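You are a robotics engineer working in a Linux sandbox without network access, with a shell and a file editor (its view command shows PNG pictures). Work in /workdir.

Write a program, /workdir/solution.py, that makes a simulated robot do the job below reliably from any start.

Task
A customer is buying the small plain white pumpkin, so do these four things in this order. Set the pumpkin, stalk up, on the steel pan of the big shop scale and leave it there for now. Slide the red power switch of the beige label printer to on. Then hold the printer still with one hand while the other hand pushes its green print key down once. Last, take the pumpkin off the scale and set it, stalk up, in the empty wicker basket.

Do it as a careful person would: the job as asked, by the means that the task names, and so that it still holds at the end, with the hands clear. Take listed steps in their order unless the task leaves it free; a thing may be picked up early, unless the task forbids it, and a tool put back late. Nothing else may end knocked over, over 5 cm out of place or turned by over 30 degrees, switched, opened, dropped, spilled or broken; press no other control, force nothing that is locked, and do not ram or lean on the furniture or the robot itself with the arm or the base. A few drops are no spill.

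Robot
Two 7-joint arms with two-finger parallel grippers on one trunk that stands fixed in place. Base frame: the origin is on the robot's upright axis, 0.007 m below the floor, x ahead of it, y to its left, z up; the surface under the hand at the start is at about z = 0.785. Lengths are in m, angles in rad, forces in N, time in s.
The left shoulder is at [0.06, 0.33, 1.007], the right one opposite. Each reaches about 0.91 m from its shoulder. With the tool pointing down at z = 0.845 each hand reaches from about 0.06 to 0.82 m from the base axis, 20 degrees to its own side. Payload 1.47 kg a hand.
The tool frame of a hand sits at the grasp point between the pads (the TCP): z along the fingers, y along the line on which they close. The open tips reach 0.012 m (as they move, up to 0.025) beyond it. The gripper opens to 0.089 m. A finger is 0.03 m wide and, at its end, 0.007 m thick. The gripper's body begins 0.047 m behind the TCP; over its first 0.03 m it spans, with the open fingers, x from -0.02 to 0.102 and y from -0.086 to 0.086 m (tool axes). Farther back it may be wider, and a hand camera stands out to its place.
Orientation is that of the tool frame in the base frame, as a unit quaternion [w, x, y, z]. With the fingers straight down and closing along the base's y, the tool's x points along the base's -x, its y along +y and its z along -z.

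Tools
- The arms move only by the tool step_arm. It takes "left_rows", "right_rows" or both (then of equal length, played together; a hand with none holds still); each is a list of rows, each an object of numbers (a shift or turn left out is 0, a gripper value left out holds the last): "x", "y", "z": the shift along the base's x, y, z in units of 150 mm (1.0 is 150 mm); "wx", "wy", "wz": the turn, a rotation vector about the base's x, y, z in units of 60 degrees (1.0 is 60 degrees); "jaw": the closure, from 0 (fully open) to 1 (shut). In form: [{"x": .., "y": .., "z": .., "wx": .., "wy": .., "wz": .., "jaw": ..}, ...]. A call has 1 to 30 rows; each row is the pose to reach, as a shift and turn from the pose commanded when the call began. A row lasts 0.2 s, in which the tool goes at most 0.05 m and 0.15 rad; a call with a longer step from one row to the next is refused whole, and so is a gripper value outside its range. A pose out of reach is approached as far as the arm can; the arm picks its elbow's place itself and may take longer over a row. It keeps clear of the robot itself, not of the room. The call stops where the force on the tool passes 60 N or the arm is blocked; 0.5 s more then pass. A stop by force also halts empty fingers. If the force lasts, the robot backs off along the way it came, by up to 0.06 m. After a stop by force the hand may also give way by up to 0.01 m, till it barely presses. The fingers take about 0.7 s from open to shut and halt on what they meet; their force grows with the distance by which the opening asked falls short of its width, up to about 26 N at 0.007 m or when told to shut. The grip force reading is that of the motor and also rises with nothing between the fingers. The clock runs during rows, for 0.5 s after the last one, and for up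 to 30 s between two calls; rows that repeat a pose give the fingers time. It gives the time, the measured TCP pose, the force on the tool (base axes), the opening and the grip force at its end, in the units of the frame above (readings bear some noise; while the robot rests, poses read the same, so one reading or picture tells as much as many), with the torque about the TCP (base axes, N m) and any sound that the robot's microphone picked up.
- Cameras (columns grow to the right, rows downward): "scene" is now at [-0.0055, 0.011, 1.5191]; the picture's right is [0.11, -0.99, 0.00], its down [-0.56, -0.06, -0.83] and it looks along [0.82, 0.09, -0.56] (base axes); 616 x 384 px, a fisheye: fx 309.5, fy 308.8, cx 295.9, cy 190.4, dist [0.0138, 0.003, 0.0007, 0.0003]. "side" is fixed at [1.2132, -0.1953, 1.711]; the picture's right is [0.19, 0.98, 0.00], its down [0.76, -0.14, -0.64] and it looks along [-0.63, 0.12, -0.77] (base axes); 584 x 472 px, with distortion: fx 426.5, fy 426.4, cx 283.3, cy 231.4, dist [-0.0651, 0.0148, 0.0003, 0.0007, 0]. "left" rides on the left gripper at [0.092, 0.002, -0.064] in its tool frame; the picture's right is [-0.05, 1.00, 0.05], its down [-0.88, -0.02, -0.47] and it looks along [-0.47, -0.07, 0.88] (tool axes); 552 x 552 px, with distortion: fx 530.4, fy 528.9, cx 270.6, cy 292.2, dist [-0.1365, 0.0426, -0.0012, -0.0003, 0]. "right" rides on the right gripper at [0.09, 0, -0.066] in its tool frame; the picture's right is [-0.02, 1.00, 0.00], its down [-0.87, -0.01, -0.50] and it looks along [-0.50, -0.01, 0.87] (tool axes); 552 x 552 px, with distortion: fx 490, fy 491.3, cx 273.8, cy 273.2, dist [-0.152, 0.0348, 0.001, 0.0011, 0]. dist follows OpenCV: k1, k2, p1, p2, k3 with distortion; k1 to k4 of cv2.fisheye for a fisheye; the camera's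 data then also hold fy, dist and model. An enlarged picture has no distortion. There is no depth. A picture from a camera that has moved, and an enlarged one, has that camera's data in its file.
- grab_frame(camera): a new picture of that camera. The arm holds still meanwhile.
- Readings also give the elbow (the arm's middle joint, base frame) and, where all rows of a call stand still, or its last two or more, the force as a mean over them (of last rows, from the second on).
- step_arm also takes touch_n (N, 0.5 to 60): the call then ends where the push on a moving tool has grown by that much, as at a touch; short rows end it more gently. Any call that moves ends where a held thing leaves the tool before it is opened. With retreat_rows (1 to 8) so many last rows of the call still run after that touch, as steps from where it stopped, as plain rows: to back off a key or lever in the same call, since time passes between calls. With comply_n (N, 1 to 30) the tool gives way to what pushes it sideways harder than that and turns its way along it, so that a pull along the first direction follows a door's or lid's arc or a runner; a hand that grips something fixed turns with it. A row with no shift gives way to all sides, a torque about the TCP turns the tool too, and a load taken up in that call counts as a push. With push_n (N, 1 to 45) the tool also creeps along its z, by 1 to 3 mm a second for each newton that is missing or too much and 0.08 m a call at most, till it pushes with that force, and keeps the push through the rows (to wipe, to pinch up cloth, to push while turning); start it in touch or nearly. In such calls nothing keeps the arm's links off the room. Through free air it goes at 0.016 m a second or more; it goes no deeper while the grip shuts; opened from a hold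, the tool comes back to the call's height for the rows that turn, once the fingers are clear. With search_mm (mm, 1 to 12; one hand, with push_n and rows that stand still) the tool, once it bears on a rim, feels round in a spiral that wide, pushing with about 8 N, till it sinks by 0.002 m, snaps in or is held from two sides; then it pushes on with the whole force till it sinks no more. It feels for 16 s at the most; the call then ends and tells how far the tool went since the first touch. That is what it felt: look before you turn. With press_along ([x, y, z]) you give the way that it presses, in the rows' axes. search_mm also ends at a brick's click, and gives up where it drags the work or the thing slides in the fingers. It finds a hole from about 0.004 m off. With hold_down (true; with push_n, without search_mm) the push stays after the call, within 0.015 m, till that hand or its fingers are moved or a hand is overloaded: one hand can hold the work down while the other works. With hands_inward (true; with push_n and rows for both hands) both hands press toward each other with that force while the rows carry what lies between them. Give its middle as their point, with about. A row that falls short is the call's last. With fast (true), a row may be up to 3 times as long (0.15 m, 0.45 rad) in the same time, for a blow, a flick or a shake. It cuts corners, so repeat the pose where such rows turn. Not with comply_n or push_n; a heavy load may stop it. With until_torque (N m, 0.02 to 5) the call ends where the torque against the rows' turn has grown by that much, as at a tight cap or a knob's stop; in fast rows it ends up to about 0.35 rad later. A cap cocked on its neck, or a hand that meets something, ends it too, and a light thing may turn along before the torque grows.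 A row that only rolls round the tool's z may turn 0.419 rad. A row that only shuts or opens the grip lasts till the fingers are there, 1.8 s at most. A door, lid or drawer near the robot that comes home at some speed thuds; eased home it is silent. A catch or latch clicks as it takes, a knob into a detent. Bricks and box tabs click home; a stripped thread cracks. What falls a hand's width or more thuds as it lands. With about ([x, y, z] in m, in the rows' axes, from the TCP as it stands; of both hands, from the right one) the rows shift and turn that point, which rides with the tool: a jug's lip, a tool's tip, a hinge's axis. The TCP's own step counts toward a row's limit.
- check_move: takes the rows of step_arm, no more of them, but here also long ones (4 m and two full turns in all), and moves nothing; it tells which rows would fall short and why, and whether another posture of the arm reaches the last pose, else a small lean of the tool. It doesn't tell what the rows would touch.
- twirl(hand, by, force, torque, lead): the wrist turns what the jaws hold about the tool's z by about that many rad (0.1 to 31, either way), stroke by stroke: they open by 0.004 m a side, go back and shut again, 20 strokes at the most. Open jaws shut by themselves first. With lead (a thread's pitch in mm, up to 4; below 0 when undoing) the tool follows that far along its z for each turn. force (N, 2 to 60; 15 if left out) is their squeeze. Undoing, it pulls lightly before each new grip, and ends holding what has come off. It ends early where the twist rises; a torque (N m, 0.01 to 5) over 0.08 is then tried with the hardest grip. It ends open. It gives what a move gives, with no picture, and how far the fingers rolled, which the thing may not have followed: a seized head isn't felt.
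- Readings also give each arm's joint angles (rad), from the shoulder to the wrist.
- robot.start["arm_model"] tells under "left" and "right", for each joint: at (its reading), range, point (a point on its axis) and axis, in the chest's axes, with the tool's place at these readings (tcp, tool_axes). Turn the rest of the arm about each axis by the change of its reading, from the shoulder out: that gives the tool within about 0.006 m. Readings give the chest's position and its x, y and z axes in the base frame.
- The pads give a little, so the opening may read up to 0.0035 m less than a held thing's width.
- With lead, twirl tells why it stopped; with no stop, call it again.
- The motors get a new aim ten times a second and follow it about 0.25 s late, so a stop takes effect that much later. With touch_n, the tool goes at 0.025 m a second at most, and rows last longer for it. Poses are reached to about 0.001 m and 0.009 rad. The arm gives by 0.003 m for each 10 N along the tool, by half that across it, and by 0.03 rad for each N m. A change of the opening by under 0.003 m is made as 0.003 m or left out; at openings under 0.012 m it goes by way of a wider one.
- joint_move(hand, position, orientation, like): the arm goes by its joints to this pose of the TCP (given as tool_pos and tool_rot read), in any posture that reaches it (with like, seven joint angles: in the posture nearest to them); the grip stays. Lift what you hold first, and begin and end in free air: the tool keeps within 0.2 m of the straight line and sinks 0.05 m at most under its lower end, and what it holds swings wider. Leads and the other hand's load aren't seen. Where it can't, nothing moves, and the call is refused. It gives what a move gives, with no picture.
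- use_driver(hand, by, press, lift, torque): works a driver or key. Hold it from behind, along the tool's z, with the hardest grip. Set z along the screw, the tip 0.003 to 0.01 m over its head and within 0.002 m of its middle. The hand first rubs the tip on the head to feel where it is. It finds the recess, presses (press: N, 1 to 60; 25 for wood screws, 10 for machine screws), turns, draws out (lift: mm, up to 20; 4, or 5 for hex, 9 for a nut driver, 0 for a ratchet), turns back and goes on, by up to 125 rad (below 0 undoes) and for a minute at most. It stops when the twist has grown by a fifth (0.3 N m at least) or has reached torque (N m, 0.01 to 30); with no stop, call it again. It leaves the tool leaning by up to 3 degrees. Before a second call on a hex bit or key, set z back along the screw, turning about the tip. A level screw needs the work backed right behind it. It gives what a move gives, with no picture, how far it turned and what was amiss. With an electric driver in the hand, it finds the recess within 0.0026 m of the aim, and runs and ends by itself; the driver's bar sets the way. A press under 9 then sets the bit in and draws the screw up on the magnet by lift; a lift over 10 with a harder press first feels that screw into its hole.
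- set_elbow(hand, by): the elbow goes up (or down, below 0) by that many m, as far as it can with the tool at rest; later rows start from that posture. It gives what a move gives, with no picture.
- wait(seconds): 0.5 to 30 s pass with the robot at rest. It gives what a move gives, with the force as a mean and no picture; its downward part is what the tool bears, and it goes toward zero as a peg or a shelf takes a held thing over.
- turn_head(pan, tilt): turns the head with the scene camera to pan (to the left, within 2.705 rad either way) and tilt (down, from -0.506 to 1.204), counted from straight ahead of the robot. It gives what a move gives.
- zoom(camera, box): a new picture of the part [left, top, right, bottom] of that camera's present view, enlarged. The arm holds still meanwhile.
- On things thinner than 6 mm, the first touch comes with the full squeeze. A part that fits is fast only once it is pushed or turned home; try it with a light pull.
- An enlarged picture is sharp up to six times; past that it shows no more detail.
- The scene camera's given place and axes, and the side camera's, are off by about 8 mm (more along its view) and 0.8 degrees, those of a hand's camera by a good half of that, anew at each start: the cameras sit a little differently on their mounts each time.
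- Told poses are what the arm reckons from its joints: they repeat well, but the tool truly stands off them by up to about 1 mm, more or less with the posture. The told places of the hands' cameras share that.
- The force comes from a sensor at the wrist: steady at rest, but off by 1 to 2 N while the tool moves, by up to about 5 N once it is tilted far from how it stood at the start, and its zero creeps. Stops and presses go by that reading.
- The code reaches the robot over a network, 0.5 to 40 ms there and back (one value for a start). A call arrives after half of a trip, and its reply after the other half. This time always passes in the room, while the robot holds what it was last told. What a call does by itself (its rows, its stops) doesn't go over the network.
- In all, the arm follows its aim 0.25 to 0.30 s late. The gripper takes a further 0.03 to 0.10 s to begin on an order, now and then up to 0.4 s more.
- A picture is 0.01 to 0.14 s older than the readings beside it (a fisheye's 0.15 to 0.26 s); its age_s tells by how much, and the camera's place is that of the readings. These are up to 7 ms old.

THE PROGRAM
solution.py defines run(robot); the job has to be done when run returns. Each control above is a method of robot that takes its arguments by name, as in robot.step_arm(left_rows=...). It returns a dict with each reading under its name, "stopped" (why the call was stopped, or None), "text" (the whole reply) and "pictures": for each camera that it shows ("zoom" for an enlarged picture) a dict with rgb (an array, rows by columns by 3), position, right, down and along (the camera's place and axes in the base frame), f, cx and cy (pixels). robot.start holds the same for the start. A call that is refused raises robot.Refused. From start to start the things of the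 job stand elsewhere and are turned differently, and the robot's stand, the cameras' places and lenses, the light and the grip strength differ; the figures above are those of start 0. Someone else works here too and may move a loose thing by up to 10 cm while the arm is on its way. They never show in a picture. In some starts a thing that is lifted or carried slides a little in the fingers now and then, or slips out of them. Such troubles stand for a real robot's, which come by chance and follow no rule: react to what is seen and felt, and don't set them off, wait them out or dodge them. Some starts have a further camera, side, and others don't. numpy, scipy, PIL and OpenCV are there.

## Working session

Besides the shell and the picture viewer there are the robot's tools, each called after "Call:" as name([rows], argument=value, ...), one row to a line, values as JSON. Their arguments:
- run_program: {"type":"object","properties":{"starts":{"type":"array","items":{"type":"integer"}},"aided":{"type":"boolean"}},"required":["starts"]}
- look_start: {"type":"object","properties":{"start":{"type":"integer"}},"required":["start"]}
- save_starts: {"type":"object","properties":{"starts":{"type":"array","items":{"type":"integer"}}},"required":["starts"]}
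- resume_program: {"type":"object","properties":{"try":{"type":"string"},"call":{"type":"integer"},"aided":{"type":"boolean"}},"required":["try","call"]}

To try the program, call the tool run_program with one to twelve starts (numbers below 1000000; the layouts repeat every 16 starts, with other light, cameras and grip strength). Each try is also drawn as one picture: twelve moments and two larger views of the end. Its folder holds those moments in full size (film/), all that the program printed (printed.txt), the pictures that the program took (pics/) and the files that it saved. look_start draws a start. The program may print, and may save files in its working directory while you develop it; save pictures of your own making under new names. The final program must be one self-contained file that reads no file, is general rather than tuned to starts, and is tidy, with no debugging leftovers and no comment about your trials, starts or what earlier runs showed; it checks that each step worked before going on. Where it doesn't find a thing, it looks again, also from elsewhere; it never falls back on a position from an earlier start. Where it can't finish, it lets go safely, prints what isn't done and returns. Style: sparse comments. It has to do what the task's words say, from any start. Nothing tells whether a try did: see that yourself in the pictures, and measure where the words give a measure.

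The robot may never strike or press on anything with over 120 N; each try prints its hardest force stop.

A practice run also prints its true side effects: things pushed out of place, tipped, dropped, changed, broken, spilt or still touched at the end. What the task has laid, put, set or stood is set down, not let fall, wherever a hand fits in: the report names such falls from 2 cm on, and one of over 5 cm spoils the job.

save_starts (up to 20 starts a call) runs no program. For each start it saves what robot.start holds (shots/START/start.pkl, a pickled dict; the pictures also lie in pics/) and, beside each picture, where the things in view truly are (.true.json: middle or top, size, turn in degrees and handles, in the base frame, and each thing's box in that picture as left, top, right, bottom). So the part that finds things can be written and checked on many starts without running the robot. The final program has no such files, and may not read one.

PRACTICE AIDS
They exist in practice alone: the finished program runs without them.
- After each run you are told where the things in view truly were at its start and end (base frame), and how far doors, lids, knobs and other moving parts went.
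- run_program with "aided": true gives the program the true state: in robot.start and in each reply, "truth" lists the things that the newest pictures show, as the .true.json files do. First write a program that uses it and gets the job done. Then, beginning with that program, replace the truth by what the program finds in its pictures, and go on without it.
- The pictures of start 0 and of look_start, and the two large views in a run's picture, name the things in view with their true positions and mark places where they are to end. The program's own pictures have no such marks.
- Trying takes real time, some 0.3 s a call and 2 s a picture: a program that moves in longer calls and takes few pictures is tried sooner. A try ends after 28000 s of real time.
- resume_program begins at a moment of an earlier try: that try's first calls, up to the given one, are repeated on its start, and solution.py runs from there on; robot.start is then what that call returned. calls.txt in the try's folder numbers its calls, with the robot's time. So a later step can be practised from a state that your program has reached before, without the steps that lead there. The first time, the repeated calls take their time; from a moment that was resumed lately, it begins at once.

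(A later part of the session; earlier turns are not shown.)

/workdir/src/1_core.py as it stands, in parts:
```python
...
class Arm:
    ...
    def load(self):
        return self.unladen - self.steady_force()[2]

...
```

View /workdir/dev/m.png

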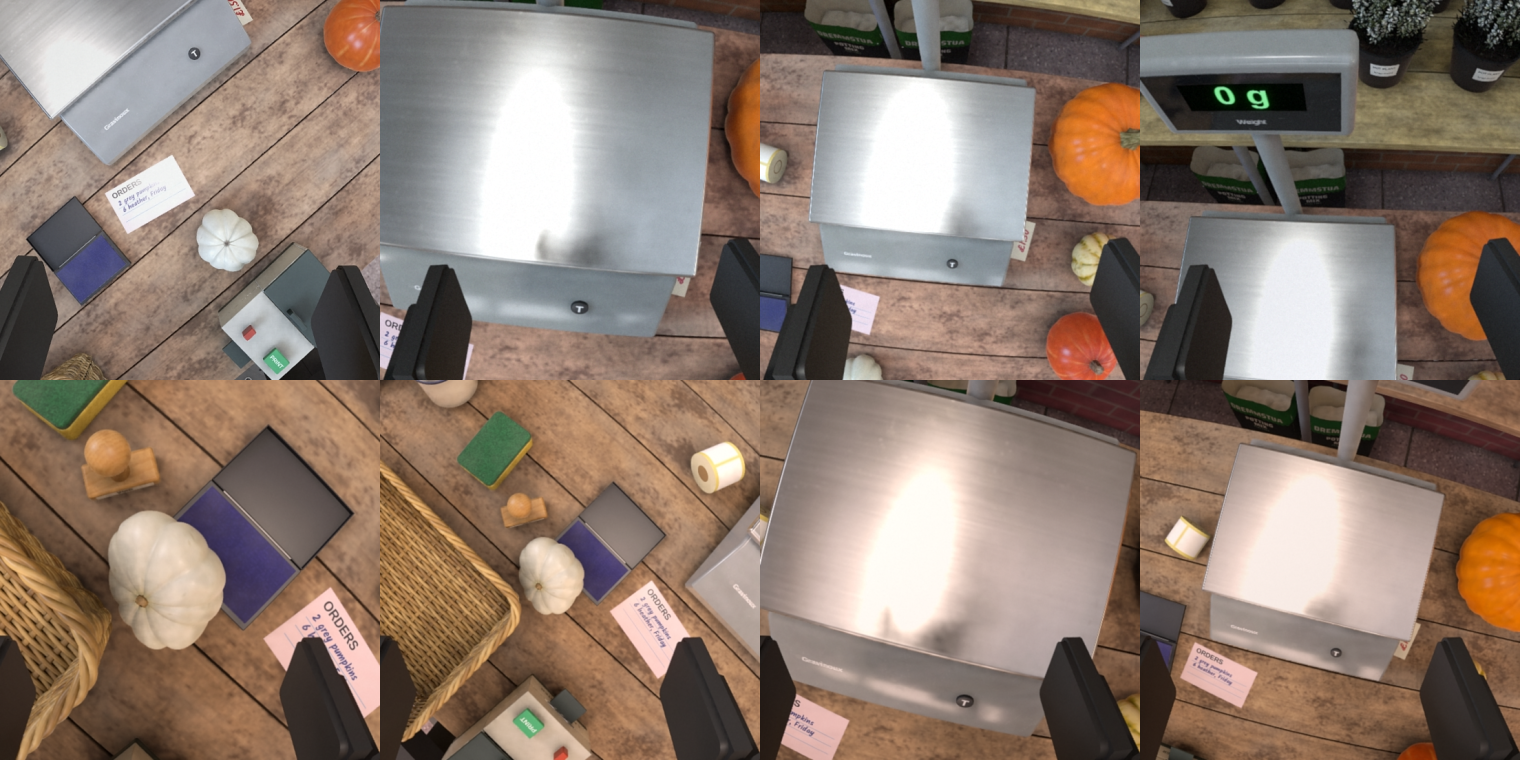

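```bash
cd /workdir
grep -E " (350.8|352.7) " runs/017_start40/calls.txt; cat > solution.py <<'E'
def run(robot):
    print(robot.start['text'][:1500])
    r = robot.check_move(right_rows=[{"x": -.1, "y": .1}, {"x": -.3, "y": .3}, {"x": -1, "y": .6}])
    print({k: v for k, v in r.items() if k != 'pictures'})
E
python3 - <<'E'
import pickle
L=pickle.load(open('/workdir/runs/017_start40/log.pkl','rb'))
print(L['start']['arm_model']['right'], L['start']['head pan, tilt'])
E
```

```text
219 350.8 s step_arm
220 352.7 s step_arm
{'at': [1.65702, -0.4845, -1.06657, 1.93871, -0.42185, 1.46293, -2.44713], 'range': [[-3.05433, 3.05433], [-2.02458, 2.05949], [-3.05433, 3.05433], [-0.05236, 3.15905], [-3.05433, 3.05433], [-1.65806, 3.10669], [-3.05433, 3.05433]], 'point': [[0.06, -0.33, 0.0], [0.06, -0.33, 0.0], [0.0717, -0.466, 0.2593], [0.1156, -0.4396, 0.2711], [0.4039, -0.2419, 0.3043], [0.4039, -0.2419, 0.3043], [0.4623, -0.1933, 0.2072]], 'axis': [[0.0, 0.0, 1.0], [-0.9963, -0.086, 0.0], [0.0401, -0.464, 0.8849], [-0.548, 0.7303, 0.4078], [0.7652, 0.6346, -0.1082], [-0.6383, 0.7698, 0.0007], [-0.0009, 0.0002, -1.0]], 'slides': [False, False, False, False, False, False, False], 'tcp': [0.4621, -0.1933, 0.0574], 'tool_axes': [[-1.0, 0.0021, 0.0009], [0.0021, 1.0, 0.0002], [-0.0009, 0.0002, -1.0]]} [-0.023, 1.059]
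```

Call:
resume_program(try="017_start40", call=220)

```text
start 40: the program ran to its end; ended at 353 s after 1 calls; force stops 0; side effects: white is still touched; picture: runs/018_start40/film.png
truly, at the start (base frame, m): white pumpkin middle [0.325, -0.16, 0.755], turned -4.0 degrees; shop scale pan top [0.825, -0.07, 0.825], turned -84.0 degrees; power switch of the label printer middle [0.363, -0.007, 0.805], slid to 0.0 (shut 0.0, open 0.015); label printer middle [0.319, 0.035, 0.761], turned 91.0 degrees; print key middle [0.361, 0.065, 0.804], slid to -0.0 (shut 0.0, open 0.004); basket top [0.329, 0.312, 0.733], turned 96.0 degrees; onion squash middle [0.517, -0.369, 0.787], turned -41.0 degrees; shop scale tare button middle [0.676, -0.143, 0.786], slid to -0.0 (shut 0.0, open 0.002); wicker basket middle [0.329, 0.312, 0.782], turned 96.0 degrees; rubber stamp middle [0.521, 0.267, 0.762], turned -26.0 degrees; lid of the label printer middle [0.269, 0.034, 0.801], turned to -0.0 degrees (shut 0.0, open 105.0); ink pad middle [0.542, 0.162, 0.732], turned -86.0 degrees; order card middle [0.552, 0.026, 0.725], turned -95.0 degrees; striped squash middle [0.687, -0.362, 0.762], turned -28.0 degrees; sponge middle [0.546, 0.357, 0.741]; price ticket middle [0.724, -0.248, 0.725], turned -4.0 degrees
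truly, at the end (base frame, m): white pumpkin middle [0.51, 0.178, 0.913], turned -40.0 degrees; shop scale pan top [0.825, -0.07, 0.825], turned -84.0 degrees; power switch of the label printer middle [0.362, 0.009, 0.805], slid to 0.0152 (shut 0.0, open 0.015); label printer middle [0.319, 0.035, 0.761], turned 91.0 degrees; print key middle [0.361, 0.065, 0.804], slid to -0.0 (shut 0.0, open 0.004); basket top [0.329, 0.312, 0.733], turned 96.0 degrees; ink pad middle [0.542, 0.162, 0.732], turned -86.0 degrees; rubber stamp middle [0.521, 0.267, 0.762], turned -26.0 degrees; lid of the ink pad middle [0.611, 0.167, 0.727], turned to 180.0 degrees (shut 0.0, open 180.0); order card middle [0.552, 0.026, 0.725], turned -95.0 degrees; sponge middle [0.546, 0.357, 0.741]; wicker basket middle [0.329, 0.312, 0.782], turned 96.0 degrees; full label roll middle [0.761, 0.142, 0.754], turned -17.0 degrees; lid of the label printer middle [0.27, 0.034, 0.801], turned to -0.0 degrees (shut 0.0, open 105.0); enamel mug middle [0.577, 0.481, 0.763], turned -34.0 degrees; shop scale tare button middle [0.676, -0.143, 0.786], slid to -0.0 (shut 0.0, open 0.002)
truly, parts that move: power switch of the label printer slides from 0 (shut) to 15 (open) mm: 0 at the start, 0 to 15.2 on the way, 15.2 at the end; print key slides from 0 (shut) to 4 (open) mm: -0 at the start, -0 to 3.8 on the way, -0 at the end; shop scale tare button slides from 0 (shut) to 2 (open) mm: -0 at the start, -0 to -0 on the way, -0 at the end; lid of the label printer turns from 0 (shut) to 105 (open) degrees: -0 at the start, -0 to -0 on the way, -0 at the end; lid of the ink pad turns from 0 (shut) to 180 (open) degrees: 180 at the start, 180 to 180 on the way, 180 at the end
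clock: 352.7
left_tool_pos: [0.3201, 0.68, 1.1438]
left_tool_rot: [-0.068, 0.89, 0.43, 0.135]
left_force: [0.2, -0.8, -0.3]
left_torque: [0.13, 0.02, 0.01]
left_width: 0.0
left_grip_force: 18.8
left_joint angles: [-0.808, -0.37, -0.099, 1.997, -0.042, 1.211, 0.002]
left_elbow: [0.0169, 0.2922, 1.2989]
right_tool_pos: [0.5097, 0.1777, 0.9106]
right_tool_rot: [-0.07, 0.93, 0.286, 0.222]
right_force: [-0.3, 0.3, -2.7]
right_torque: [-0.04, -0.06, -0.04]
right_width: 0.082
right_grip_force: 22.6
right_joint angles: [3.061, -1.304, -1.538, 1.634, -1.693, 1.321, 1.011]
right_elbow: [0.3449, -0.3, 1.0861]
right hand out of reach, approached as far as the arm can: row 7 (row 7: joint 1 at its end (1 is at the shoulder); short by 0.008 m and 0.017 rad)
right joints allow a turn about the tool's z of: [1.92, -4.014]
chest position: [-0.0, 0.0001, 1.0069]
chest axes: [[1.0, 0.0, 0.0], [0.0, 1.0, -0.0001], [0.0, 0.0001, 1.0]]
head pan, tilt: [-0.023, 1.059]
{'stopped': None, 'text': 'right hand would fall short: row 1, 2, 3 (row 1: joint 1 at its end (1 is at the shoulder); short by 0.021 m and 0.0 rad; another posture of the arm reaches the last pose)', 'right hand would fall short': 'row 1, 2, 3 (row 1: joint 1 at its end (1 is at the shoulder); short by 0.021 m and 0.0 rad; another posture of the arm reaches the last pose)'}
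```

```bash
cd /workdir && ls -la . src dev | head -100 && wc -l src/*.py && cat src/1_core.py
```

```text
.:
total 40
drwxr-xr-x  9 agent agent 4096 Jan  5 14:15 .
drwxr-xr-x 22 root  root  4096 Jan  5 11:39 ..
drwxr-xr-x  2 agent agent 4096 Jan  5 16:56 __pycache__
drwxr-xr-x  2 agent agent 4096 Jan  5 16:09 dev
drwxr-xr-x  2 agent agent 4096 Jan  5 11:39 pics
drwxr-xr-x 51 agent agent 4096 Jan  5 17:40 runs
drwxr-xr-x 38 agent agent 4096 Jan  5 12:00 shots
-rw-r--r--  1 agent agent  213 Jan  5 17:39 solution.py
drwxr-xr-x  2 agent agent 4096 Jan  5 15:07 src
drwxr-xr-x  3 agent agent 4096 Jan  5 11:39 start0

dev:
total 37700
drwxr-xr-x 2 agent agent     4096 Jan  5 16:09 .
drwxr-xr-x 9 agent agent     4096 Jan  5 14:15 ..
-rw-r--r-- 1 agent agent     5326 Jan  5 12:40 base.py
-rwxr-xr-x 1 agent agent      293 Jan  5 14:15 build.sh
-rw-r--r-- 1 agent agent      360 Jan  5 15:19 ed.py
-rw-r--r-- 1 agent agent     1195 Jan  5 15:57 exp_grip.py
-rw-r--r-- 1 agent agent     2272 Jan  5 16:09 exp_wedge.py
-rw-r--r-- 1 agent agent   570104 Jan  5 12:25 hull9.npy
-rw-r--r-- 1 agent agent   570104 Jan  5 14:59 hull_local.npy
-rw-r--r-- 1 agent agent      742 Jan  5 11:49 io_.py
-rw-r--r-- 1 agent agent      752 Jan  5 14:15 logwrap.py
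-rw-r--r-- 1 agent agent  1755186 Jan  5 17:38 m.png
-rw-r--r-- 1 agent agent  3142391 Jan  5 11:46 m_scene0.png
-rw-r--r-- 1 agent agent  3008878 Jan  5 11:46 m_scene1.png
-rw-r--r-- 1 agent agent  3727735 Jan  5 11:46 m_side0.png
-rw-r--r-- 1 agent agent  3718711 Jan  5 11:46 m_side1.png
-rw-r--r-- 1 agent agent      508 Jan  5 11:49 mont.py
-rw-r--r-- 1 agent agent     2338 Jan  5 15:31 off.py
-rw-r--r-- 1 agent agent 21950118 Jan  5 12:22 ringfix.pkl
-rw-r--r-- 1 agent agent      693 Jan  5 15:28 show.py
-rw-r--r-- 1 agent agent     1282 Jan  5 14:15 survey_run.py
-rw-r--r-- 1 agent agent      808 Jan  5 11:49 t1.py
-rw-r--r-- 1 agent agent     1425 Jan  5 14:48 t10.py
-rw-r--r-- 1 agent agent      628 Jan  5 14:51 t11.py
-rw-r--r-- 1 agent agent      961 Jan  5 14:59 t12.py
-rw-r--r-- 1 agent agent     1745 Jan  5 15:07 t13.py
-rw-r--r-- 1 agent agent     1488 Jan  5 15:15 t14.py
-rw-r--r-- 1 agent agent      511 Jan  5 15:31 t15.py
-rw-r--r-- 1 agent agent      510 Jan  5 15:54 t16.py
-rw-r--r-- 1 agent agent      897 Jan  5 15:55 t17.py
-rw-r--r-- 1 agent agent      732 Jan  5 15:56 t18.py
-rw-r--r-- 1 agent agent     1701 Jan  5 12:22 t2.py
-rw-r--r-- 1 agent agent     1844 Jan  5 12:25 t3.py
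-rw-r--r-- 1 agent agent     1171 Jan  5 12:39 t4.py
-rw-r--r-- 1 agent agent      679 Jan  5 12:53 t5.py
-rw-r--r-- 1 agent agent     1576 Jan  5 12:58 t6.py
-rw-r--r-- 1 agent agent     1289 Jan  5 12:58 t7.py
-rw-r--r-- 1 agent agent      591 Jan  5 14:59 t8.py
-rw-r--r-- 1 agent agent     1449 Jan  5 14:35 t9.py
-rw-r--r-- 1 agent agent      932 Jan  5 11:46 tab.py
-rw-r--r-- 1 agent agent     3126 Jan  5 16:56 trace.py

src:
total 76
drwxr-xr-x 2 agent agent  4096 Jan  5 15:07 .
drwxr-xr-x 9 agent agent  4096 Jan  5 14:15 ..
-rw-r--r-- 1 agent agent 15540 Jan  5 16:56 1_core.py
-rw-r--r-- 1 agent agent  6803 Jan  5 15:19 2_survey.py
-rw-r--r-- 1 agent agent 10082 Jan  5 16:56 3_things.py
-rw-r--r-- 1 agent agent 11239 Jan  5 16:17 4_room.py
-rw-r--r-- 1 agent agent 17040 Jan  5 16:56 5_job.py
  368 src/1_core.py
  135 src/2_survey.py
  201 src/3_things.py
  201 src/4_room.py
  347 src/5_job.py
 1252 total
"""Weigh the white pumpkin, switch the label printer on, print, and put the pumpkin in the basket."""
import itertools
from contextlib import suppress
from dataclasses import dataclass, replace
from functools import cache, cached_property, partial

import cv2
import numpy as np
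from scipy import ndimage
from scipy.optimize import least_squares, minimize
from scipy.spatial import cKDTree
from scipy.spatial.transform import Rotation

UP = np.array([0.0, 0.0, 1.0])


class Trouble(Exception):
    """A step could not be done."""


# ---------------------------------------------------------------- geometry

def unit(v):
    return np.asarray(v, float) / np.linalg.norm(v)


def turn(vector):
    return cv2.Rodrigues(np.asarray(vector, float))[0]


def turn_between(start, end):
    return Rotation.from_matrix(end @ start.T).as_rotvec()


def yawed(angle):
    return turn([0, 0, angle])


def heading(v):
    return np.arctan2(v[..., 1], v[..., 0])


def wrap(angle):
    return (angle + np.pi) % (2 * np.pi) - np.pi


def at_height(p, z):
    return np.array([p[0], p[1], z])


def apart(a, b):
    return float(np.hypot(a[0] - b[0], a[1] - b[1]))


def shortfall(value, least, ample):
    """A cost that grows from 0 at ample to 1 at least, and is infinite below."""
    return np.where(value < least, np.inf, (np.maximum(ample - value, 0) / (ample - least)) ** 2)


def moved(pose, by):
    return pose[0] + by, pose[1]


def backed(pose, distance):
    return moved(pose, -distance * pose[1][..., 2])


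def pointing(azimuth, tilt):
    """Tool axes with the fingers tilted from straight down toward azimuth, the camera on that side."""
    return yawed(azimuth) @ turn([0, -tilt, 0]) @ np.diag([1.0, -1.0, -1.0])


def line(start, end, step, turn_step):
    """Evenly spaced poses after start, up to end."""
    shift, spin = end[0] - start[0], turn_between(start[1], end[1])
    n = int(np.ceil(max(1, np.linalg.norm(shift) / step, np.linalg.norm(spin) / turn_step) - 1e-6))
    return [(start[0] + shift * i / n, turn(spin * i / n) @ start[1]) for i in range(1, n + 1)]


def polyline(poses, step, turn_step):
    return [pose for a, b in zip(poses, poses[1:]) for pose in line(a, b, step, turn_step)]


# ---------------------------------------------------------------- arms

def both_sides(balls):
    return balls + [(x, -y, z, r) for x, y, z, r in balls]


# The hand as balls (x, y, z, radius) in the tool frame.
PALM = both_sides([(0, .02, -.075, .03)]) + [
    (0, 0, -.11, .047), (0, 0, -.15, .047), (0, 0, -.19, .047), (0, 0, -.245, .055),
    (.098, 0, -.076, .028), (.065, 0, -.11, .015)]
OPEN_HAND = np.array(PALM + both_sides([
    (.008, .047, .005, .008), (-.008, .047, .005, .008), (0, .048, -.012, .014),
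    (0, .056, -.033, .017), (0, .067, -.052, .019), (0, .045, -.08, .02)]))
SHUT_HAND = np.array(PALM + both_sides([(0, .017, -.03, .02), (0, .022, -.055, .022)])
                     + [(.007, 0, .016, .011), (-.007, 0, .016, .011), (0, 0, -.002, .018)])
SHUT_TIP = np.array([(x, y, .0245) for x in (-.015, .015) for y in (-.007, .007)])
SHUT_FINGERS = np.array([(x, y, .0245 - back, .12 * back) for x in (-.015, -.005, .005, .015)
                         for y in (-.007, .007) for back in np.linspace(0, .03, 5)])
OPEN_TIPS = np.array([(x, y, .0105) for x in (-.015, .015) for y in (-.0515, .0515)])


def placed(balls, pose):
    centres = pose[0][..., None, :] + balls[:, :3] @ np.swapaxes(pose[1], -1, -2)
    return np.concatenate([centres, balls[:, 3:] + 0 * centres[..., :1]], -1)


def gap_between(a, b):
    return float((np.linalg.norm(a[:, None, :3] - b[:, :3], axis=2) - a[:, None, 3] - b[:, 3]).min())


class Chain:
    """Kinematics of one arm."""

    def __init__(self, model, chest):
        self.rest = np.array(model["at"])
        self.low, self.high = np.array(model["range"]).T + [[.04], [-.04]]
        self.points = np.array(model["point"]) + chest
        self.axes = np.array([unit(a) for a in model["axis"]])
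        self.tcp = np.array(model["tcp"]) + chest
        self.tool = Rotation.from_matrix(np.array(model["tool_axes"]).T).as_matrix()
        self.shoulder, elbow, wrist = self.points[[0, 3, 5]]
        self.length = np.linalg.norm(elbow - self.shoulder) + np.linalg.norm(wrist - elbow)
        offset = (self.tcp - wrist) @ self.tool
        self.wrist_back, self.wrist_aside = offset[2], np.hypot(*offset[:2])

    def forward(self, q):
        rot, shift, points, axes = np.eye(3), np.zeros(3), np.empty((7, 3)), np.empty((7, 3))
        for i, angle in enumerate(q - self.rest):
            points[i], axes[i] = rot @ self.points[i] + shift, rot @ self.axes[i]
            rot = rot @ turn(self.axes[i] * angle)
            shift = points[i] - rot @ self.points[i]
        return rot @ self.tcp + shift, rot @ self.tool, points, axes

    def spare_reach(self, pose):
        z = pose[1][..., 2]
        v = pose[0] - self.wrist_back * z - self.shoulder
        return self.length - np.hypot((v * z).sum(-1), np.linalg.norm(np.cross(v, z), axis=-1) - self.wrist_aside)

    def bearing(self, pose):
        """The wrist's heading from the shoulder, and the hand's roll away from that."""
        out = heading(pose[0] - self.wrist_back * pose[1][..., 2] - self.shoulder)
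        return out, wrap(out - heading(np.cross(UP, pose[1][..., 1])))

    def strain(self, pose):
        """How near a pose lies to the arm's limits."""
        spare, roll = self.spare_reach(pose), abs(self.bearing(pose)[1])
        return shortfall(spare, .012, .05) + shortfall(self.length - spare, .17, .23) + shortfall(-roll, -2.7, -1.5)

    def solve(self, pose, q, elbow_up=0.0):
        q = np.array(q, float)
        for i in range(50):
            p, rot, points, axes = self.forward(q)
            error = np.r_[pose[0] - p, .3 * cv2.Rodrigues(pose[1] @ rot.T)[0][:, 0]]
            jac = np.vstack([np.cross(axes, p - points).T, .3 * axes.T])
            inverse = jac.T @ np.linalg.inv(jac @ jac.T + 1e-4 * np.eye(6))
            wish = -np.eye(7)[2] * q[2] * elbow_up * (i < 35)
            change = inverse @ (error - jac @ wish) + wish
            q = np.clip(q + change * min(1, .4 / (abs(change).max() + 1e-9)), self.low, self.high)
            if abs(change).max() < 3e-3:
                break
        return q if np.linalg.norm(error) < .002 else None

    def posture(self, pose):
        """Elbow-up joint angles for a pose, or None."""
        if self.spare_reach(pose) < .004:
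            return None
        out, roll = np.multiply(self.bearing(pose), self.axes[0, 2])
        return self.solve(pose, [out, 0, 0, 1.8, 0, 1.3, roll], elbow_up=.5)

    def balls(self, q, hand):
        p, rot, points, _ = self.forward(q)
        limbs = np.vstack([np.linspace(points[0], points[3], 5), np.linspace(points[3], points[5], 7)])
        return np.vstack([placed(hand, (p, rot)), np.column_stack([limbs, np.full(12, .065)])])


class Arm:
    """One arm with its gripper and camera."""

    def __init__(self, robot, name, readings):
        self.robot, self.name, self.readings = robot, name, readings
        self.side = 1 if name == "left" else -1
        self.chain = Chain(readings["arm_model"][name], np.array(readings["chest position"]))
        p, rot = self.pose
        self.mount = np.zeros(6)
        self.views, self.clicks, self.unladen = [], 0, 0.0
        first = self.keep(readings["pictures"][name])
        self.lens_place, self.lens_axis = (first.place - p) @ rot, first.axes[:, 2] @ rot

    def read(self, what):
        return np.array(self.readings[f"{self.name}_{what}"], float)

    @property
    def pose(self):
        return self.read("tool_pos"), Rotation.from_quat(np.roll(self.read("tool_rot"), -1)).as_matrix()

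    @property
    def angles(self):
        return self.read("joint angles")

    @property
    def hand(self):
        return OPEN_HAND if self.read("width") > .02 else SHUT_HAND

    def play(self, rows, **options):
        self.readings.update(self.robot.step_arm(**{f"{self.name}_rows": rows}, **options))
        self.clicks += "click" in self.readings["text"].partition("heard")[2]
        return self.readings["stopped"]

    def rows(self, poses):
        p, rot = self.pose
        steps = [np.r_[(pose[0] - p) / .15, turn_between(rot, pose[1]) / (np.pi / 3)] for pose in poses]
        return [dict(zip(("x", "y", "z", "wx", "wy", "wz"), step.tolist())) for step in steps]

    def move(self, *poses, step=.04, turn_step=.13, **options):
        """Go through the poses along straight lines; returns why it stopped, or None."""
        path = polyline([self.pose, *poses], step, turn_step)
        for i in range(0, len(path), 22):
            stopped = self.play(self.rows(polyline([self.pose, *path[i:i + 22]], .048, .145)[:30]), **options)
            if stopped:
                return stopped
        return None

    def shift(self, by, **options):
        return self.move(moved(self.pose, by), **options)

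    def go(self, *poses, **options):
        """Move through free air; False if the arm falls short."""
        if self.move(*poses, **options):
            raise Trouble(f"the {self.name} arm was stopped on its way")
        askew = np.linalg.norm(turn_between(self.pose[1], poses[-1][1]))
        return self.distance_to(poses[-1]) < .01 and askew < .06

    def distance_to(self, pose):
        return np.linalg.norm(self.pose[0] - pose[0])

    def rest(self, counter):
        return np.array([.32, .68 * self.side, counter + TALLEST + .12]), pointing(.9 * self.side, .3)

    def swing(self, pose):
        """Go to a pose by the joints, ending with the elbow up."""
        q = self.chain.posture(pose)
        if q is None:
            raise Trouble(f"the {self.name} arm has no posture for a pose on its way")
        quaternion = np.roll(Rotation.from_matrix(pose[1]).as_quat(), 1)
        self.readings.update(self.robot.joint_move(
            hand=self.name, position=pose[0].tolist(), orientation=quaternion.tolist(), like=q.tolist()))
        if self.readings["stopped"]:
            raise Trouble(f"the {self.name} arm was stopped on its way")

    def jaw(self, closure):
        self.play([{"jaw": closure}] * 2)
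        return float(self.read("width"))

    def steady_force(self):
        self.play([{"z": 0.0}] * 4)
        return self.read("mean force")

    def load(self):
        return self.unladen - self.steady_force()[2]

    def look(self):
        self.readings.update(self.robot.wait(seconds=.5))
        return self.keep(self.robot.grab_frame(camera=self.name)["pictures"][self.name])

    def keep(self, picture):
        view, (p, rot), half = View(picture, self.mount), self.pose, float(self.read("width")) / 2
        tip = .03 - .29 * half
        finger = np.array([(x, half + y, z) for x in (-.02, .02)
                           for y, z in ((-.005, tip), (.013, tip), (-.005, -.045), (.04, -.045))])
        for side in (1, -1):
            view.hide(p + finger * [1, side, 1] @ rot.T)
        self.views.append(view)
        return view

    def viewing(self, eye, target, azimuth):
        """The tool pose that puts the camera at eye, looking at target."""
        rot = pointing(azimuth, .52)
        now, wanted = rot @ self.lens_axis, unit(np.subtract(target, eye))
        axis = np.cross(now, wanted)
        rot = turn(axis / np.sinc(np.arccos(np.clip(now @ wanted, -1, 1)) / np.pi)) @ rot
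        return np.asarray(eye) - rot @ self.lens_place, rot


# ---------------------------------------------------------------- pictures

class View:
    """A hand camera's picture, freed of distortion. mount is that camera's correction, shared by its views."""

    def __init__(self, picture, mount):
        self.mount = mount
        self.told_place = np.array(picture["position"], float)
        self.told_axes = np.column_stack([picture[k] for k in ("right", "down", "along")])
        lens = np.array([[picture["f"], 0, picture["cx"]],
                         [0, picture.get("fy", picture["f"]), picture["cy"]], [0, 0, 1]], float)
        border = 24
        self.lens = lens + [[0, 0, border], [0, 0, border], [0, 0, 0]]
        rows, columns = picture["rgb"].shape[:2]
        tools = cv2.fisheye if picture.get("model") == "fisheye" else cv2
        u, v = tools.initUndistortRectifyMap(lens, np.array(picture.get("dist", [0] * 5), float), np.eye(3),
                                             self.lens, (columns + 2 * border, rows + 2 * border), cv2.CV_32FC1)
        self.rgb = cv2.remap(np.asarray(picture["rgb"], np.uint8), u, v, cv2.INTER_CUBIC,
                             borderMode=cv2.BORDER_REPLICATE)
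        self.valid = np.uint8((u > 1) & (u < columns - 2) & (v > 1) & (v < rows - 2))

    @property
    def place(self):
        return self.told_place + self.told_axes @ self.mount[:3]

    @property
    def axes(self):
        return self.told_axes @ turn(self.mount[3:])

    def project(self, points):
        q = (np.asarray(points) - self.place) @ self.axes @ self.lens.T
        return q[..., :2] / np.maximum(q[..., 2:], 1e-3)

    def hide(self, points):
        cv2.fillConvexPoly(self.valid, cv2.convexHull(np.int32(self.project(points))), 0)

    def sample(self, image, points):
        """The values of image at points in space; zero where they are not in sight."""
        pixels = np.float32(self.project(points).reshape(-1, 2))
        count = len(pixels)
        pixels = np.resize(pixels, (count // 1000 + 1, 1000, 2))
        values = cv2.remap(image, pixels, None, cv2.INTER_LINEAR)
        values[cv2.remap(self.valid, pixels, None, cv2.INTER_NEAREST) == 0] = 0
        return values.reshape(-1, *image.shape[2:])[:count].reshape(np.shape(points)[:-1] + image.shape[2:])

    def rays(self, pixels):
        pixels = np.asarray(pixels, float)
        return np.concatenate([pixels, np.ones_like(pixels[..., :1])], -1) @ (self.axes @ np.linalg.inv(self.lens)).T

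    def on_plane(self, pixels, z):
        rays, place = self.rays(pixels), self.place
        return place + rays * (z - place[2]) / rays[..., 2:]

    def flatten(self, image, corner, cell, shape):
        """image as seen on the level plane through corner; rows run along x, columns along y."""
        plane = np.column_stack([[0, cell, 0], [cell, 0, 0], corner - self.place])
        return cv2.warpPerspective(image, self.lens @ self.axes.T @ plane, shape[::-1],
                                   flags=cv2.INTER_LINEAR | cv2.WARP_INVERSE_MAP)

    @cached_property
    def tones(self):
        """Log brightness, red against green, and yellow against blue."""
        r, g, b = cv2.split(np.log(cv2.GaussianBlur(np.float32(self.rgb), (0, 0), .8) + 12))
        return cv2.merge([(r + g + b) / 3, r - g, (r + g) / 2 - b])

    @cached_property
    def detail(self):
        """Fine structure with evened-out contrast."""
        light = self.tones[..., 0].copy()
        fine = light - cv2.GaussianBlur(light, (0, 0), 3)
        return fine / np.sqrt(cv2.GaussianBlur(fine * fine, (0, 0), 4) + .012 ** 2) * self.valid

    @cached_property
    def features(self):
        grey = cv2.cvtColor(self.rgb, cv2.COLOR_RGB2GRAY)
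        sift = cv2.SIFT_create(contrastThreshold=.012, enable_precise_upscale=True)
        points = sift.detect(grey, cv2.erode(self.valid, np.ones((9, 9))))
        strongest = {(int(k.pt[0] // 14), int(k.pt[1] // 14)): k for k in sorted(points, key=lambda k: k.response)}
        points, descriptors = sift.compute(grey, list(strongest.values()))
        return np.array([k.pt for k in points]), descriptors
```

```bash
cd /workdir && cat src/5_job.py
```

```text
# ---------------------------------------------------------------- the job

class Job:
    def __init__(self, robot):
        self.readings = dict(robot.start)
        self.arms = [Arm(robot, name, self.readings) for name in ("right", "left")]
        self.room, self.things = None, {}
        self.jammed, self.printed = [], False

    def look_around(self):
        relief = survey(self.arms)
        counter, scale = relief.corner[2], find_scale(relief)
        printer = scale and find_printer(relief.views, counter, scale.size)
        basket = printer and find_basket(relief, printer.size)
        pumpkin = basket and best_of((found for support in (0, BASKET_FLOOR, PAN_TOP * scale.size)
                                      for found in find_pumpkins(relief.views, counter + support, printer.size)), .3)
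        if not pumpkin:
            raise Trouble("not all things of the job are to be seen")
        self.room = Room(relief, scale=scale, basket=basket, printer=printer, pumpkin=pumpkin)
        self.things = self.room.things

    # ---- getting about

    def other(self, arm):
        return self.arms[arm is self.arms[0]]

    def other_balls(self, arm):
        other = self.other(arm)
        return other.chain.balls(other.angles, other.hand)

    def travel(self, arm, pose):
        """Bring the empty hand to a pose; False if there is no way."""
        for margin in (.05, .025, .008):
            path = self.room.route(arm.chain, arm.pose, pose, arm.hand, margin, self.other_balls(arm))
            if path:
                rise = path[:1] if arm.distance_to(path[0]) > .002 else []
                return all(arm.go(*leg, step=step) for leg, step in ((rise, .02), (path[1:], .045), ([pose], .02)) if leg)
        return False

    def park(self, arm):
        rest = arm.rest(self.room.counter)
        if arm.distance_to(rest) > .02 and not self.travel(arm, rest):
            arm.move((at_height(arm.pose[0], rest[0][2]), arm.pose[1]))
            arm.swing(rest)

    def look_down(self, spot, height):
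        """A picture from as nearly straight above a spot as a hand gets."""
        arms = sorted(self.arms, key=lambda arm: apart(arm.chain.shoulder, spot) + apart(arm.pose[0], spot))
        offsets = sorted(itertools.product((0, .02, .05, .1, .2), (0, .06, -.05, .13, .2)),
                         key=lambda offset: 2 * offset[0] + abs(offset[1]))
        for (nearer, rise), arm, swivel in itertools.product(offsets, arms, (0, .7, -.7)):
            out = heading(spot - arm.chain.shoulder)
            pose = arm.viewing(spot + yawed(out) @ (-nearer, 0, height + rise), spot, out + swivel)
            if arm.chain.spare_reach(pose) > .008 and self.room.clearance(placed(OPEN_HAND, pose)) > .03:
                self.park(self.other(arm))
                if self.travel(arm, pose):
                    if arm.hand is not OPEN_HAND:
                        arm.jaw(0)
                    return arm.look()
        return None

    def search(self, name, find):
        """Find a thing anew from straight above it, looking farther round as need be."""
        last = self.things[name].foot
        spots = [(last, .27), (last, .45)] + [(last + aside, .45) for aside in ring(.2, 0, 6)]
        for spot, height in spots:
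            for _ in range(3):
                view = self.look_down(spot, height)
                found = view and find(view)
                if not found:
                    break
                self.things[name] = found
                if apart(found.foot, spot) < .02 and height < .3:
                    return found, view
                spot, height = found.foot, .27
        raise Trouble(f"the {name} is not to be found")

    # ---- the pumpkin

    def support_under(self, place, margin=0.0):
        """What would bear a thing at this place, and its height."""
        for name, half, top in (("scale", PAN_HALF, PAN_TOP), ("basket", BASKET_HALF, BASKET_FLOOR)):
            if (abs(self.things[name].local(place)[:2]) < half - margin).all():
                return name, self.things[name].at(top * UP)[2]
        return "counter", self.room.counter

    def pumpkin_in(self, view):
        """The pumpkin in a view from above. Off the counter, its apparent size tells how high it stands."""
        known, counter = self.things["pumpkin"], self.room.counter
        for support in (known.foot[2], *(counter + np.arange(0, .12, .018))):
            found = best_of(find_pumpkins([view], support, known.size), .55)
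            if found and abs(found.size / known.size - 1) < .06:
                middle = view.place + (found.at(WAIST) - view.place) * known.size / found.size
                foot = middle - known.size * WAIST
                if abs(foot[2] - counter) < .007 and support == counter:
                    return found
                return replace(found, foot=foot, size=known.size)
        return None

    def placings(self, feet, centre, spread):
        """The pumpkin at each of these feet and turned every way; the nearer to centre, the better."""
        return [Thing(foot, yaw, self.things["pumpkin"].size, -(apart(foot, centre) / spread) ** 2)
                for foot in feet for yaw in np.arange(24) * np.pi / 12]

    def pan_site(self):
        scale = self.things["scale"]
        return self.placings(scale.at(grid((-.04, -.02, 0), np.linspace(-.07, .07, 5), PAN_TOP)), scale.foot, .09)

    def basket_site(self):
        basket = self.things["basket"]
        feet = basket.at(grid((-.025, 0, .025), np.linspace(-.06, .06, 5), BASKET_FLOOR))
        return self.placings(feet, basket.foot, .12)

    def counter_site(self):
        middle = self.things["scale"].foot * [.6, 0, 1]
        return self.placings(sorted(self.room.bare, key=partial(apart, middle))[:16], middle, .4)

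    def carry_path(self, arm, grip, goal):
        """Poses from where the pumpkin stands to goal, or None."""
        other = self.other(arm)
        parked = other.chain.balls(other.chain.posture(other.rest(self.room.counter)), OPEN_HAND)
        start, end = grip.on(self.things["pumpkin"]), grip.on(goal)
        lifted, poised = moved(start, .035 * UP), moved(end, .035 * UP)
        route = self.room.route(arm.chain, lifted, poised, grip.loaded, .03, parked, ["pumpkin"])
        return route and [start, lifted, *route, poised, end]

    def plan(self, site, later_site):
        pumpkin = self.things["pumpkin"]
        grips = [Grip(pumpkin.size, *way) for way in itertools.product(WIDTHS, (1, -1), (0, 10, 18, 27, 36))]
        grips = [grip for grip in grips if grip.cost < np.inf]
        for grip in grips:
            grip.cost += 2 * sum(grip.lean <= lean + 4 + 10 * (lean < 10) for lean in self.jammed)
        for sites in ((site, later_site), (self.counter_site(), site)):
            for arm, grip, goal in transfers(self.room, self.arms, grips, pumpkin, *sites) if sites[0] else ():
                path = self.carry_path(arm, grip, goal)
                if path:
                    self.park(self.other(arm))
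                    if self.travel(arm, backed(grip.on(pumpkin), APPROACH)):
                        return arm, grip, path
        raise Trouble("no hand can get at the pumpkin")

    def bring_pumpkin(self, onto, site, later_site=None):
        carried = False
        for attempt in range(8):
            pumpkin, view = self.search("pumpkin", self.pumpkin_in)
            name, level = self.support_under(pumpkin.foot, .04)
            if carried and name == onto:
                if abs(pumpkin.foot[2] - level) > .02 or (onto == "basket" and not amid_wicker(view, pumpkin)):
                    raise Trouble(f"the {onto} is no longer where it was")
                return
            arm, grip, path = self.plan(site(), later_site and later_site())
            carried = self.pick(arm, grip, .0035 + .001 * attempt) and self.carry(arm, path)
        raise Trouble("the pumpkin doesn't get there")

    def pick(self, arm, grip, tolerance):
        """Take the pumpkin just off its support. Jaws that close too far hold it only by its shoulder."""
        pumpkin = self.things["pumpkin"]
        pose = grip.on(pumpkin)
        arm.jaw(0)
        arm.unladen = arm.steady_force()[2]
        if not arm.move(backed(pose, .06), step=.005, touch_n=4) and stalk_in_place(arm.look(), pumpkin):
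            if not arm.move(backed(pose, .018), step=.004, touch_n=5) or arm.distance_to(pose) < .025:
                arm.move(backed(pose, -.005 * grip.grounded), step=.0012, touch_n=6)
            if (pose[0] - arm.pose[0]) @ pose[1][:, 2] > .005:
                self.jammed.append(grip.lean)
            elif arm.jaw(1) > grip.width - tolerance:
                arm.shift(.012 * UP, step=.004)
                if arm.read("width") > grip.width - tolerance and arm.load() > .6:
                    return True
                self.set_down(arm, pose[0][2])
        self.release(arm)
        return False

    def carry(self, arm, path):
        """Carry the pumpkin along a path and set it down; False if it slips out."""
        width = arm.read("width")
        stopped = (arm.move(path[1], step=.007) or arm.move(path[2], step=.02)
                   or arm.move(*path[3:-2], step=.02, turn_step=.12) or arm.move(path[-2], step=.005, touch_n=5))
        held = arm.read("width") > width - .02
        if held and stopped:
            passed = np.argmin([arm.distance_to(pose) for pose in path])
            path = path[max(passed - 1, 1)::-1]
            arm.move(*path[:-1], step=.02, turn_step=.12)
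        if held:
            self.set_down(arm, path[-1][0][2])
        self.things["pumpkin"].foot = at_height(arm.pose[0], self.support_under(arm.pose[0])[1])
        self.release(arm)
        if held and stopped:
            raise Trouble("the pumpkin met something on its way")
        return held

    def set_down(self, arm, z):
        """Lower the load till it is borne, at a TCP height of about z."""
        for i in range(30):
            if arm.load() < .4:
                return
            if i % 3 == 0:
                arm.move((at_height(arm.pose[0], z - .015), arm.pose[1]), step=.0012, touch_n=2)
            arm.shift(-.0012 * UP)
        raise Trouble("nothing bears the pumpkin")

    def release(self, arm):
        """Open and draw back; a pumpkin that sticks between the open jaws is rocked free."""
        arm.jaw(0)
        start = arm.pose
        for _ in range(10):
            place, rot = arm.pose
            arm.move(backed(arm.pose, .008), step=.003)
            if arm.load() > .9:
                arm.move(*[(place - .0008 * i * rot[:, 2], turn(angle * rot[:, 1]) @ rot)
                           for i, angle in enumerate((0, .12, -.12, .12, -.12, 0))], step=.003, turn_step=.08)
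            elif arm.distance_to(start) > .014:
                break
        arm.move(backed(start, APPROACH), step=.012)

    def weigh(self):
        self.bring_pumpkin("scale", self.pan_site, self.basket_site)

    def pack(self):
        self.bring_pumpkin("basket", self.basket_site)

    # ---- the printer

    def printer_in(self, view):
        known = self.things["printer"]
        return find_printer([view], self.room.counter, known.size, known)

    def printer_stands(self, arm):
        """Whether this arm's camera sees the printer where it was found."""
        printer = self.things["printer"]
        now = printer.fitted(partial(printer_score, arm.look(), .003), .001)
        return now.fit > .3 and apart(now.at(KEY), printer.at(KEY)) < .008

    def hold_printer(self, hold_spots, pushes, costs, stroke, force):
        """Press the printer down with one hand and bring the other near its push; None if the printer has moved."""
        printer = self.things["printer"]
        ways = two_handed(self.room, self.arms, printer.at(hold_spots), pushes, costs, stroke)
        for holder, hold, pusher, push in ways:
            self.park(pusher)
            holder.jaw(1)
            pusher.jaw(1)
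            hover = moved(hold, .012 * UP)
            if self.travel(holder, backed(hover, APPROACH)):
                break
        else:
            raise Trouble("both hands can't get at the printer")
        if not self.printer_stands(holder):
            return None
        if (not holder.move(hover, step=.005, touch_n=3) and holder.shift(-.02 * UP, step=.0012, touch_n=3)
                and abs(holder.pose[0][2] - hold[0][2]) < .005):
            self.bear_down(holder, force)
            if self.travel(pusher, backed(moved(push, stroke[0]), APPROACH)) and self.printer_stands(pusher):
                return holder, pusher, push
        self.lift_off(holder)
        return None

    def bear_down(self, arm, force):
        """Press straight down with this force, giving way sideways so as not to shove."""
        wanted = arm.steady_force() + force * UP
        for _ in range(12):
            excess = arm.read("force") - wanted
            if np.linalg.norm(excess) < 2.5 or arm.shift(.00025 * np.clip(excess, -15, 15)):
                break

    def lift_off(self, arm):
        arm.shift(.04 * UP, step=.006)
        arm.move(backed(arm.pose, APPROACH), step=.03)

    def switch_on(self):
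        for force in (18, 18, 26, 34, 40, None):
            printer, view = self.search("printer", self.printer_in)
            if (switch_travel(view, printer) or 0) > .85:
                return
            way = yawed(printer.yaw)[:, 1]
            stroke = [-.006 * way, (SWITCH_STROKE * printer.size + .004) * way]
            hands = force and self.hold_printer(grid(.011, (.015, .04), PRINTER_TOP),
                                                *sliding(finger_postures(printer.yaw), printer), stroke, force)
            if hands:
                holder, pusher, push = hands
                if not pusher.move(moved(push, stroke[0]), step=.005, touch_n=3):
                    self.push_home(pusher, push, way, SWITCH_STROKE * printer.size, force)
                self.lift_off(pusher)
                self.lift_off(holder)
        raise Trouble("the switch doesn't go to on")

    def push_home(self, arm, touch, way, stroke, force):
        """Push a control till it stands firm at the end of its stroke; False if it takes more than force."""
        idle, push, home, clicks = arm.steady_force(), 0, False, arm.clicks
        arm.move(touch, step=.002)
        for _ in range(26):
            before = arm.pose[0]
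            stopped = arm.shift(.002 * way)
            push, gone = (idle - arm.read("force")) @ way, (arm.pose[0] - touch[0]) @ way
            home = (arm.pose[0] - before) @ way < .0012 and push > 4 and (gone > stroke - .001 or arm.clicks > clicks)
            if home or stopped or push > force or gone > stroke + .004:
                break
        arm.shift(-(.006 + .0006 * max(push, 0)) * way, step=.003)
        return home or arm.clicks > clicks

    def print_label(self):
        for force in (15, 15, 25, 35, 45):
            if self.printed:
                break
            printer, _ = self.search("printer", self.printer_in)
            stroke = [.008 * UP, -.005 * UP]
            hands = self.hold_printer(grid(.011, (-.015, -.04), PRINTER_TOP),
                                      *pressing(finger_postures(printer.yaw), printer.at(KEY)), stroke, 14)
            if hands:
                holder, pusher, push = hands
                if not pusher.move(moved(push, stroke[0]), step=.005, touch_n=3):
                    self.printed = self.push_home(pusher, push, -UP, KEY_STROKE * printer.size, force)
                self.lift_off(pusher)
                self.lift_off(holder)
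        if not self.printed:
            raise Trouble("the print key doesn't go down")

    def stand_clear(self):
        """Set down what is held, and take both hands away."""
        for arm in self.arms:
            with suppress(Trouble, arm.robot.Refused):
                if self.room and arm.read("width") > .03 and arm.read("grip_force") > 5:
                    self.set_down(arm, self.room.counter)
                    self.release(arm)
                elif self.room and self.room.clearance(placed(arm.hand, arm.pose)) < .02:
                    arm.move(backed(arm.pose, APPROACH), step=.01)
        for arm in sorted(self.arms, key=lambda arm: -arm.side * arm.pose[0][1]) if self.room else ():
            with suppress(Trouble, arm.robot.Refused):
                self.park(arm)


def run(robot):
    job = Job(robot)
    steps = {"setting the pumpkin on the scale": job.weigh, "switching the printer on": job.switch_on,
             "pushing the print key": job.print_label, "setting the pumpkin in the basket": job.pack}
    for _ in range(4):
        try:
            job.look_around()
            for name in list(steps):
                steps[name]()
                del steps[name]
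        except (Trouble, robot.Refused) as trouble:
            print(f"Held up: {trouble}.")
        job.stand_clear()
        if not steps:
            print("Done.")
            return
    print(f"Not done: {', '.join(steps)}.")
```

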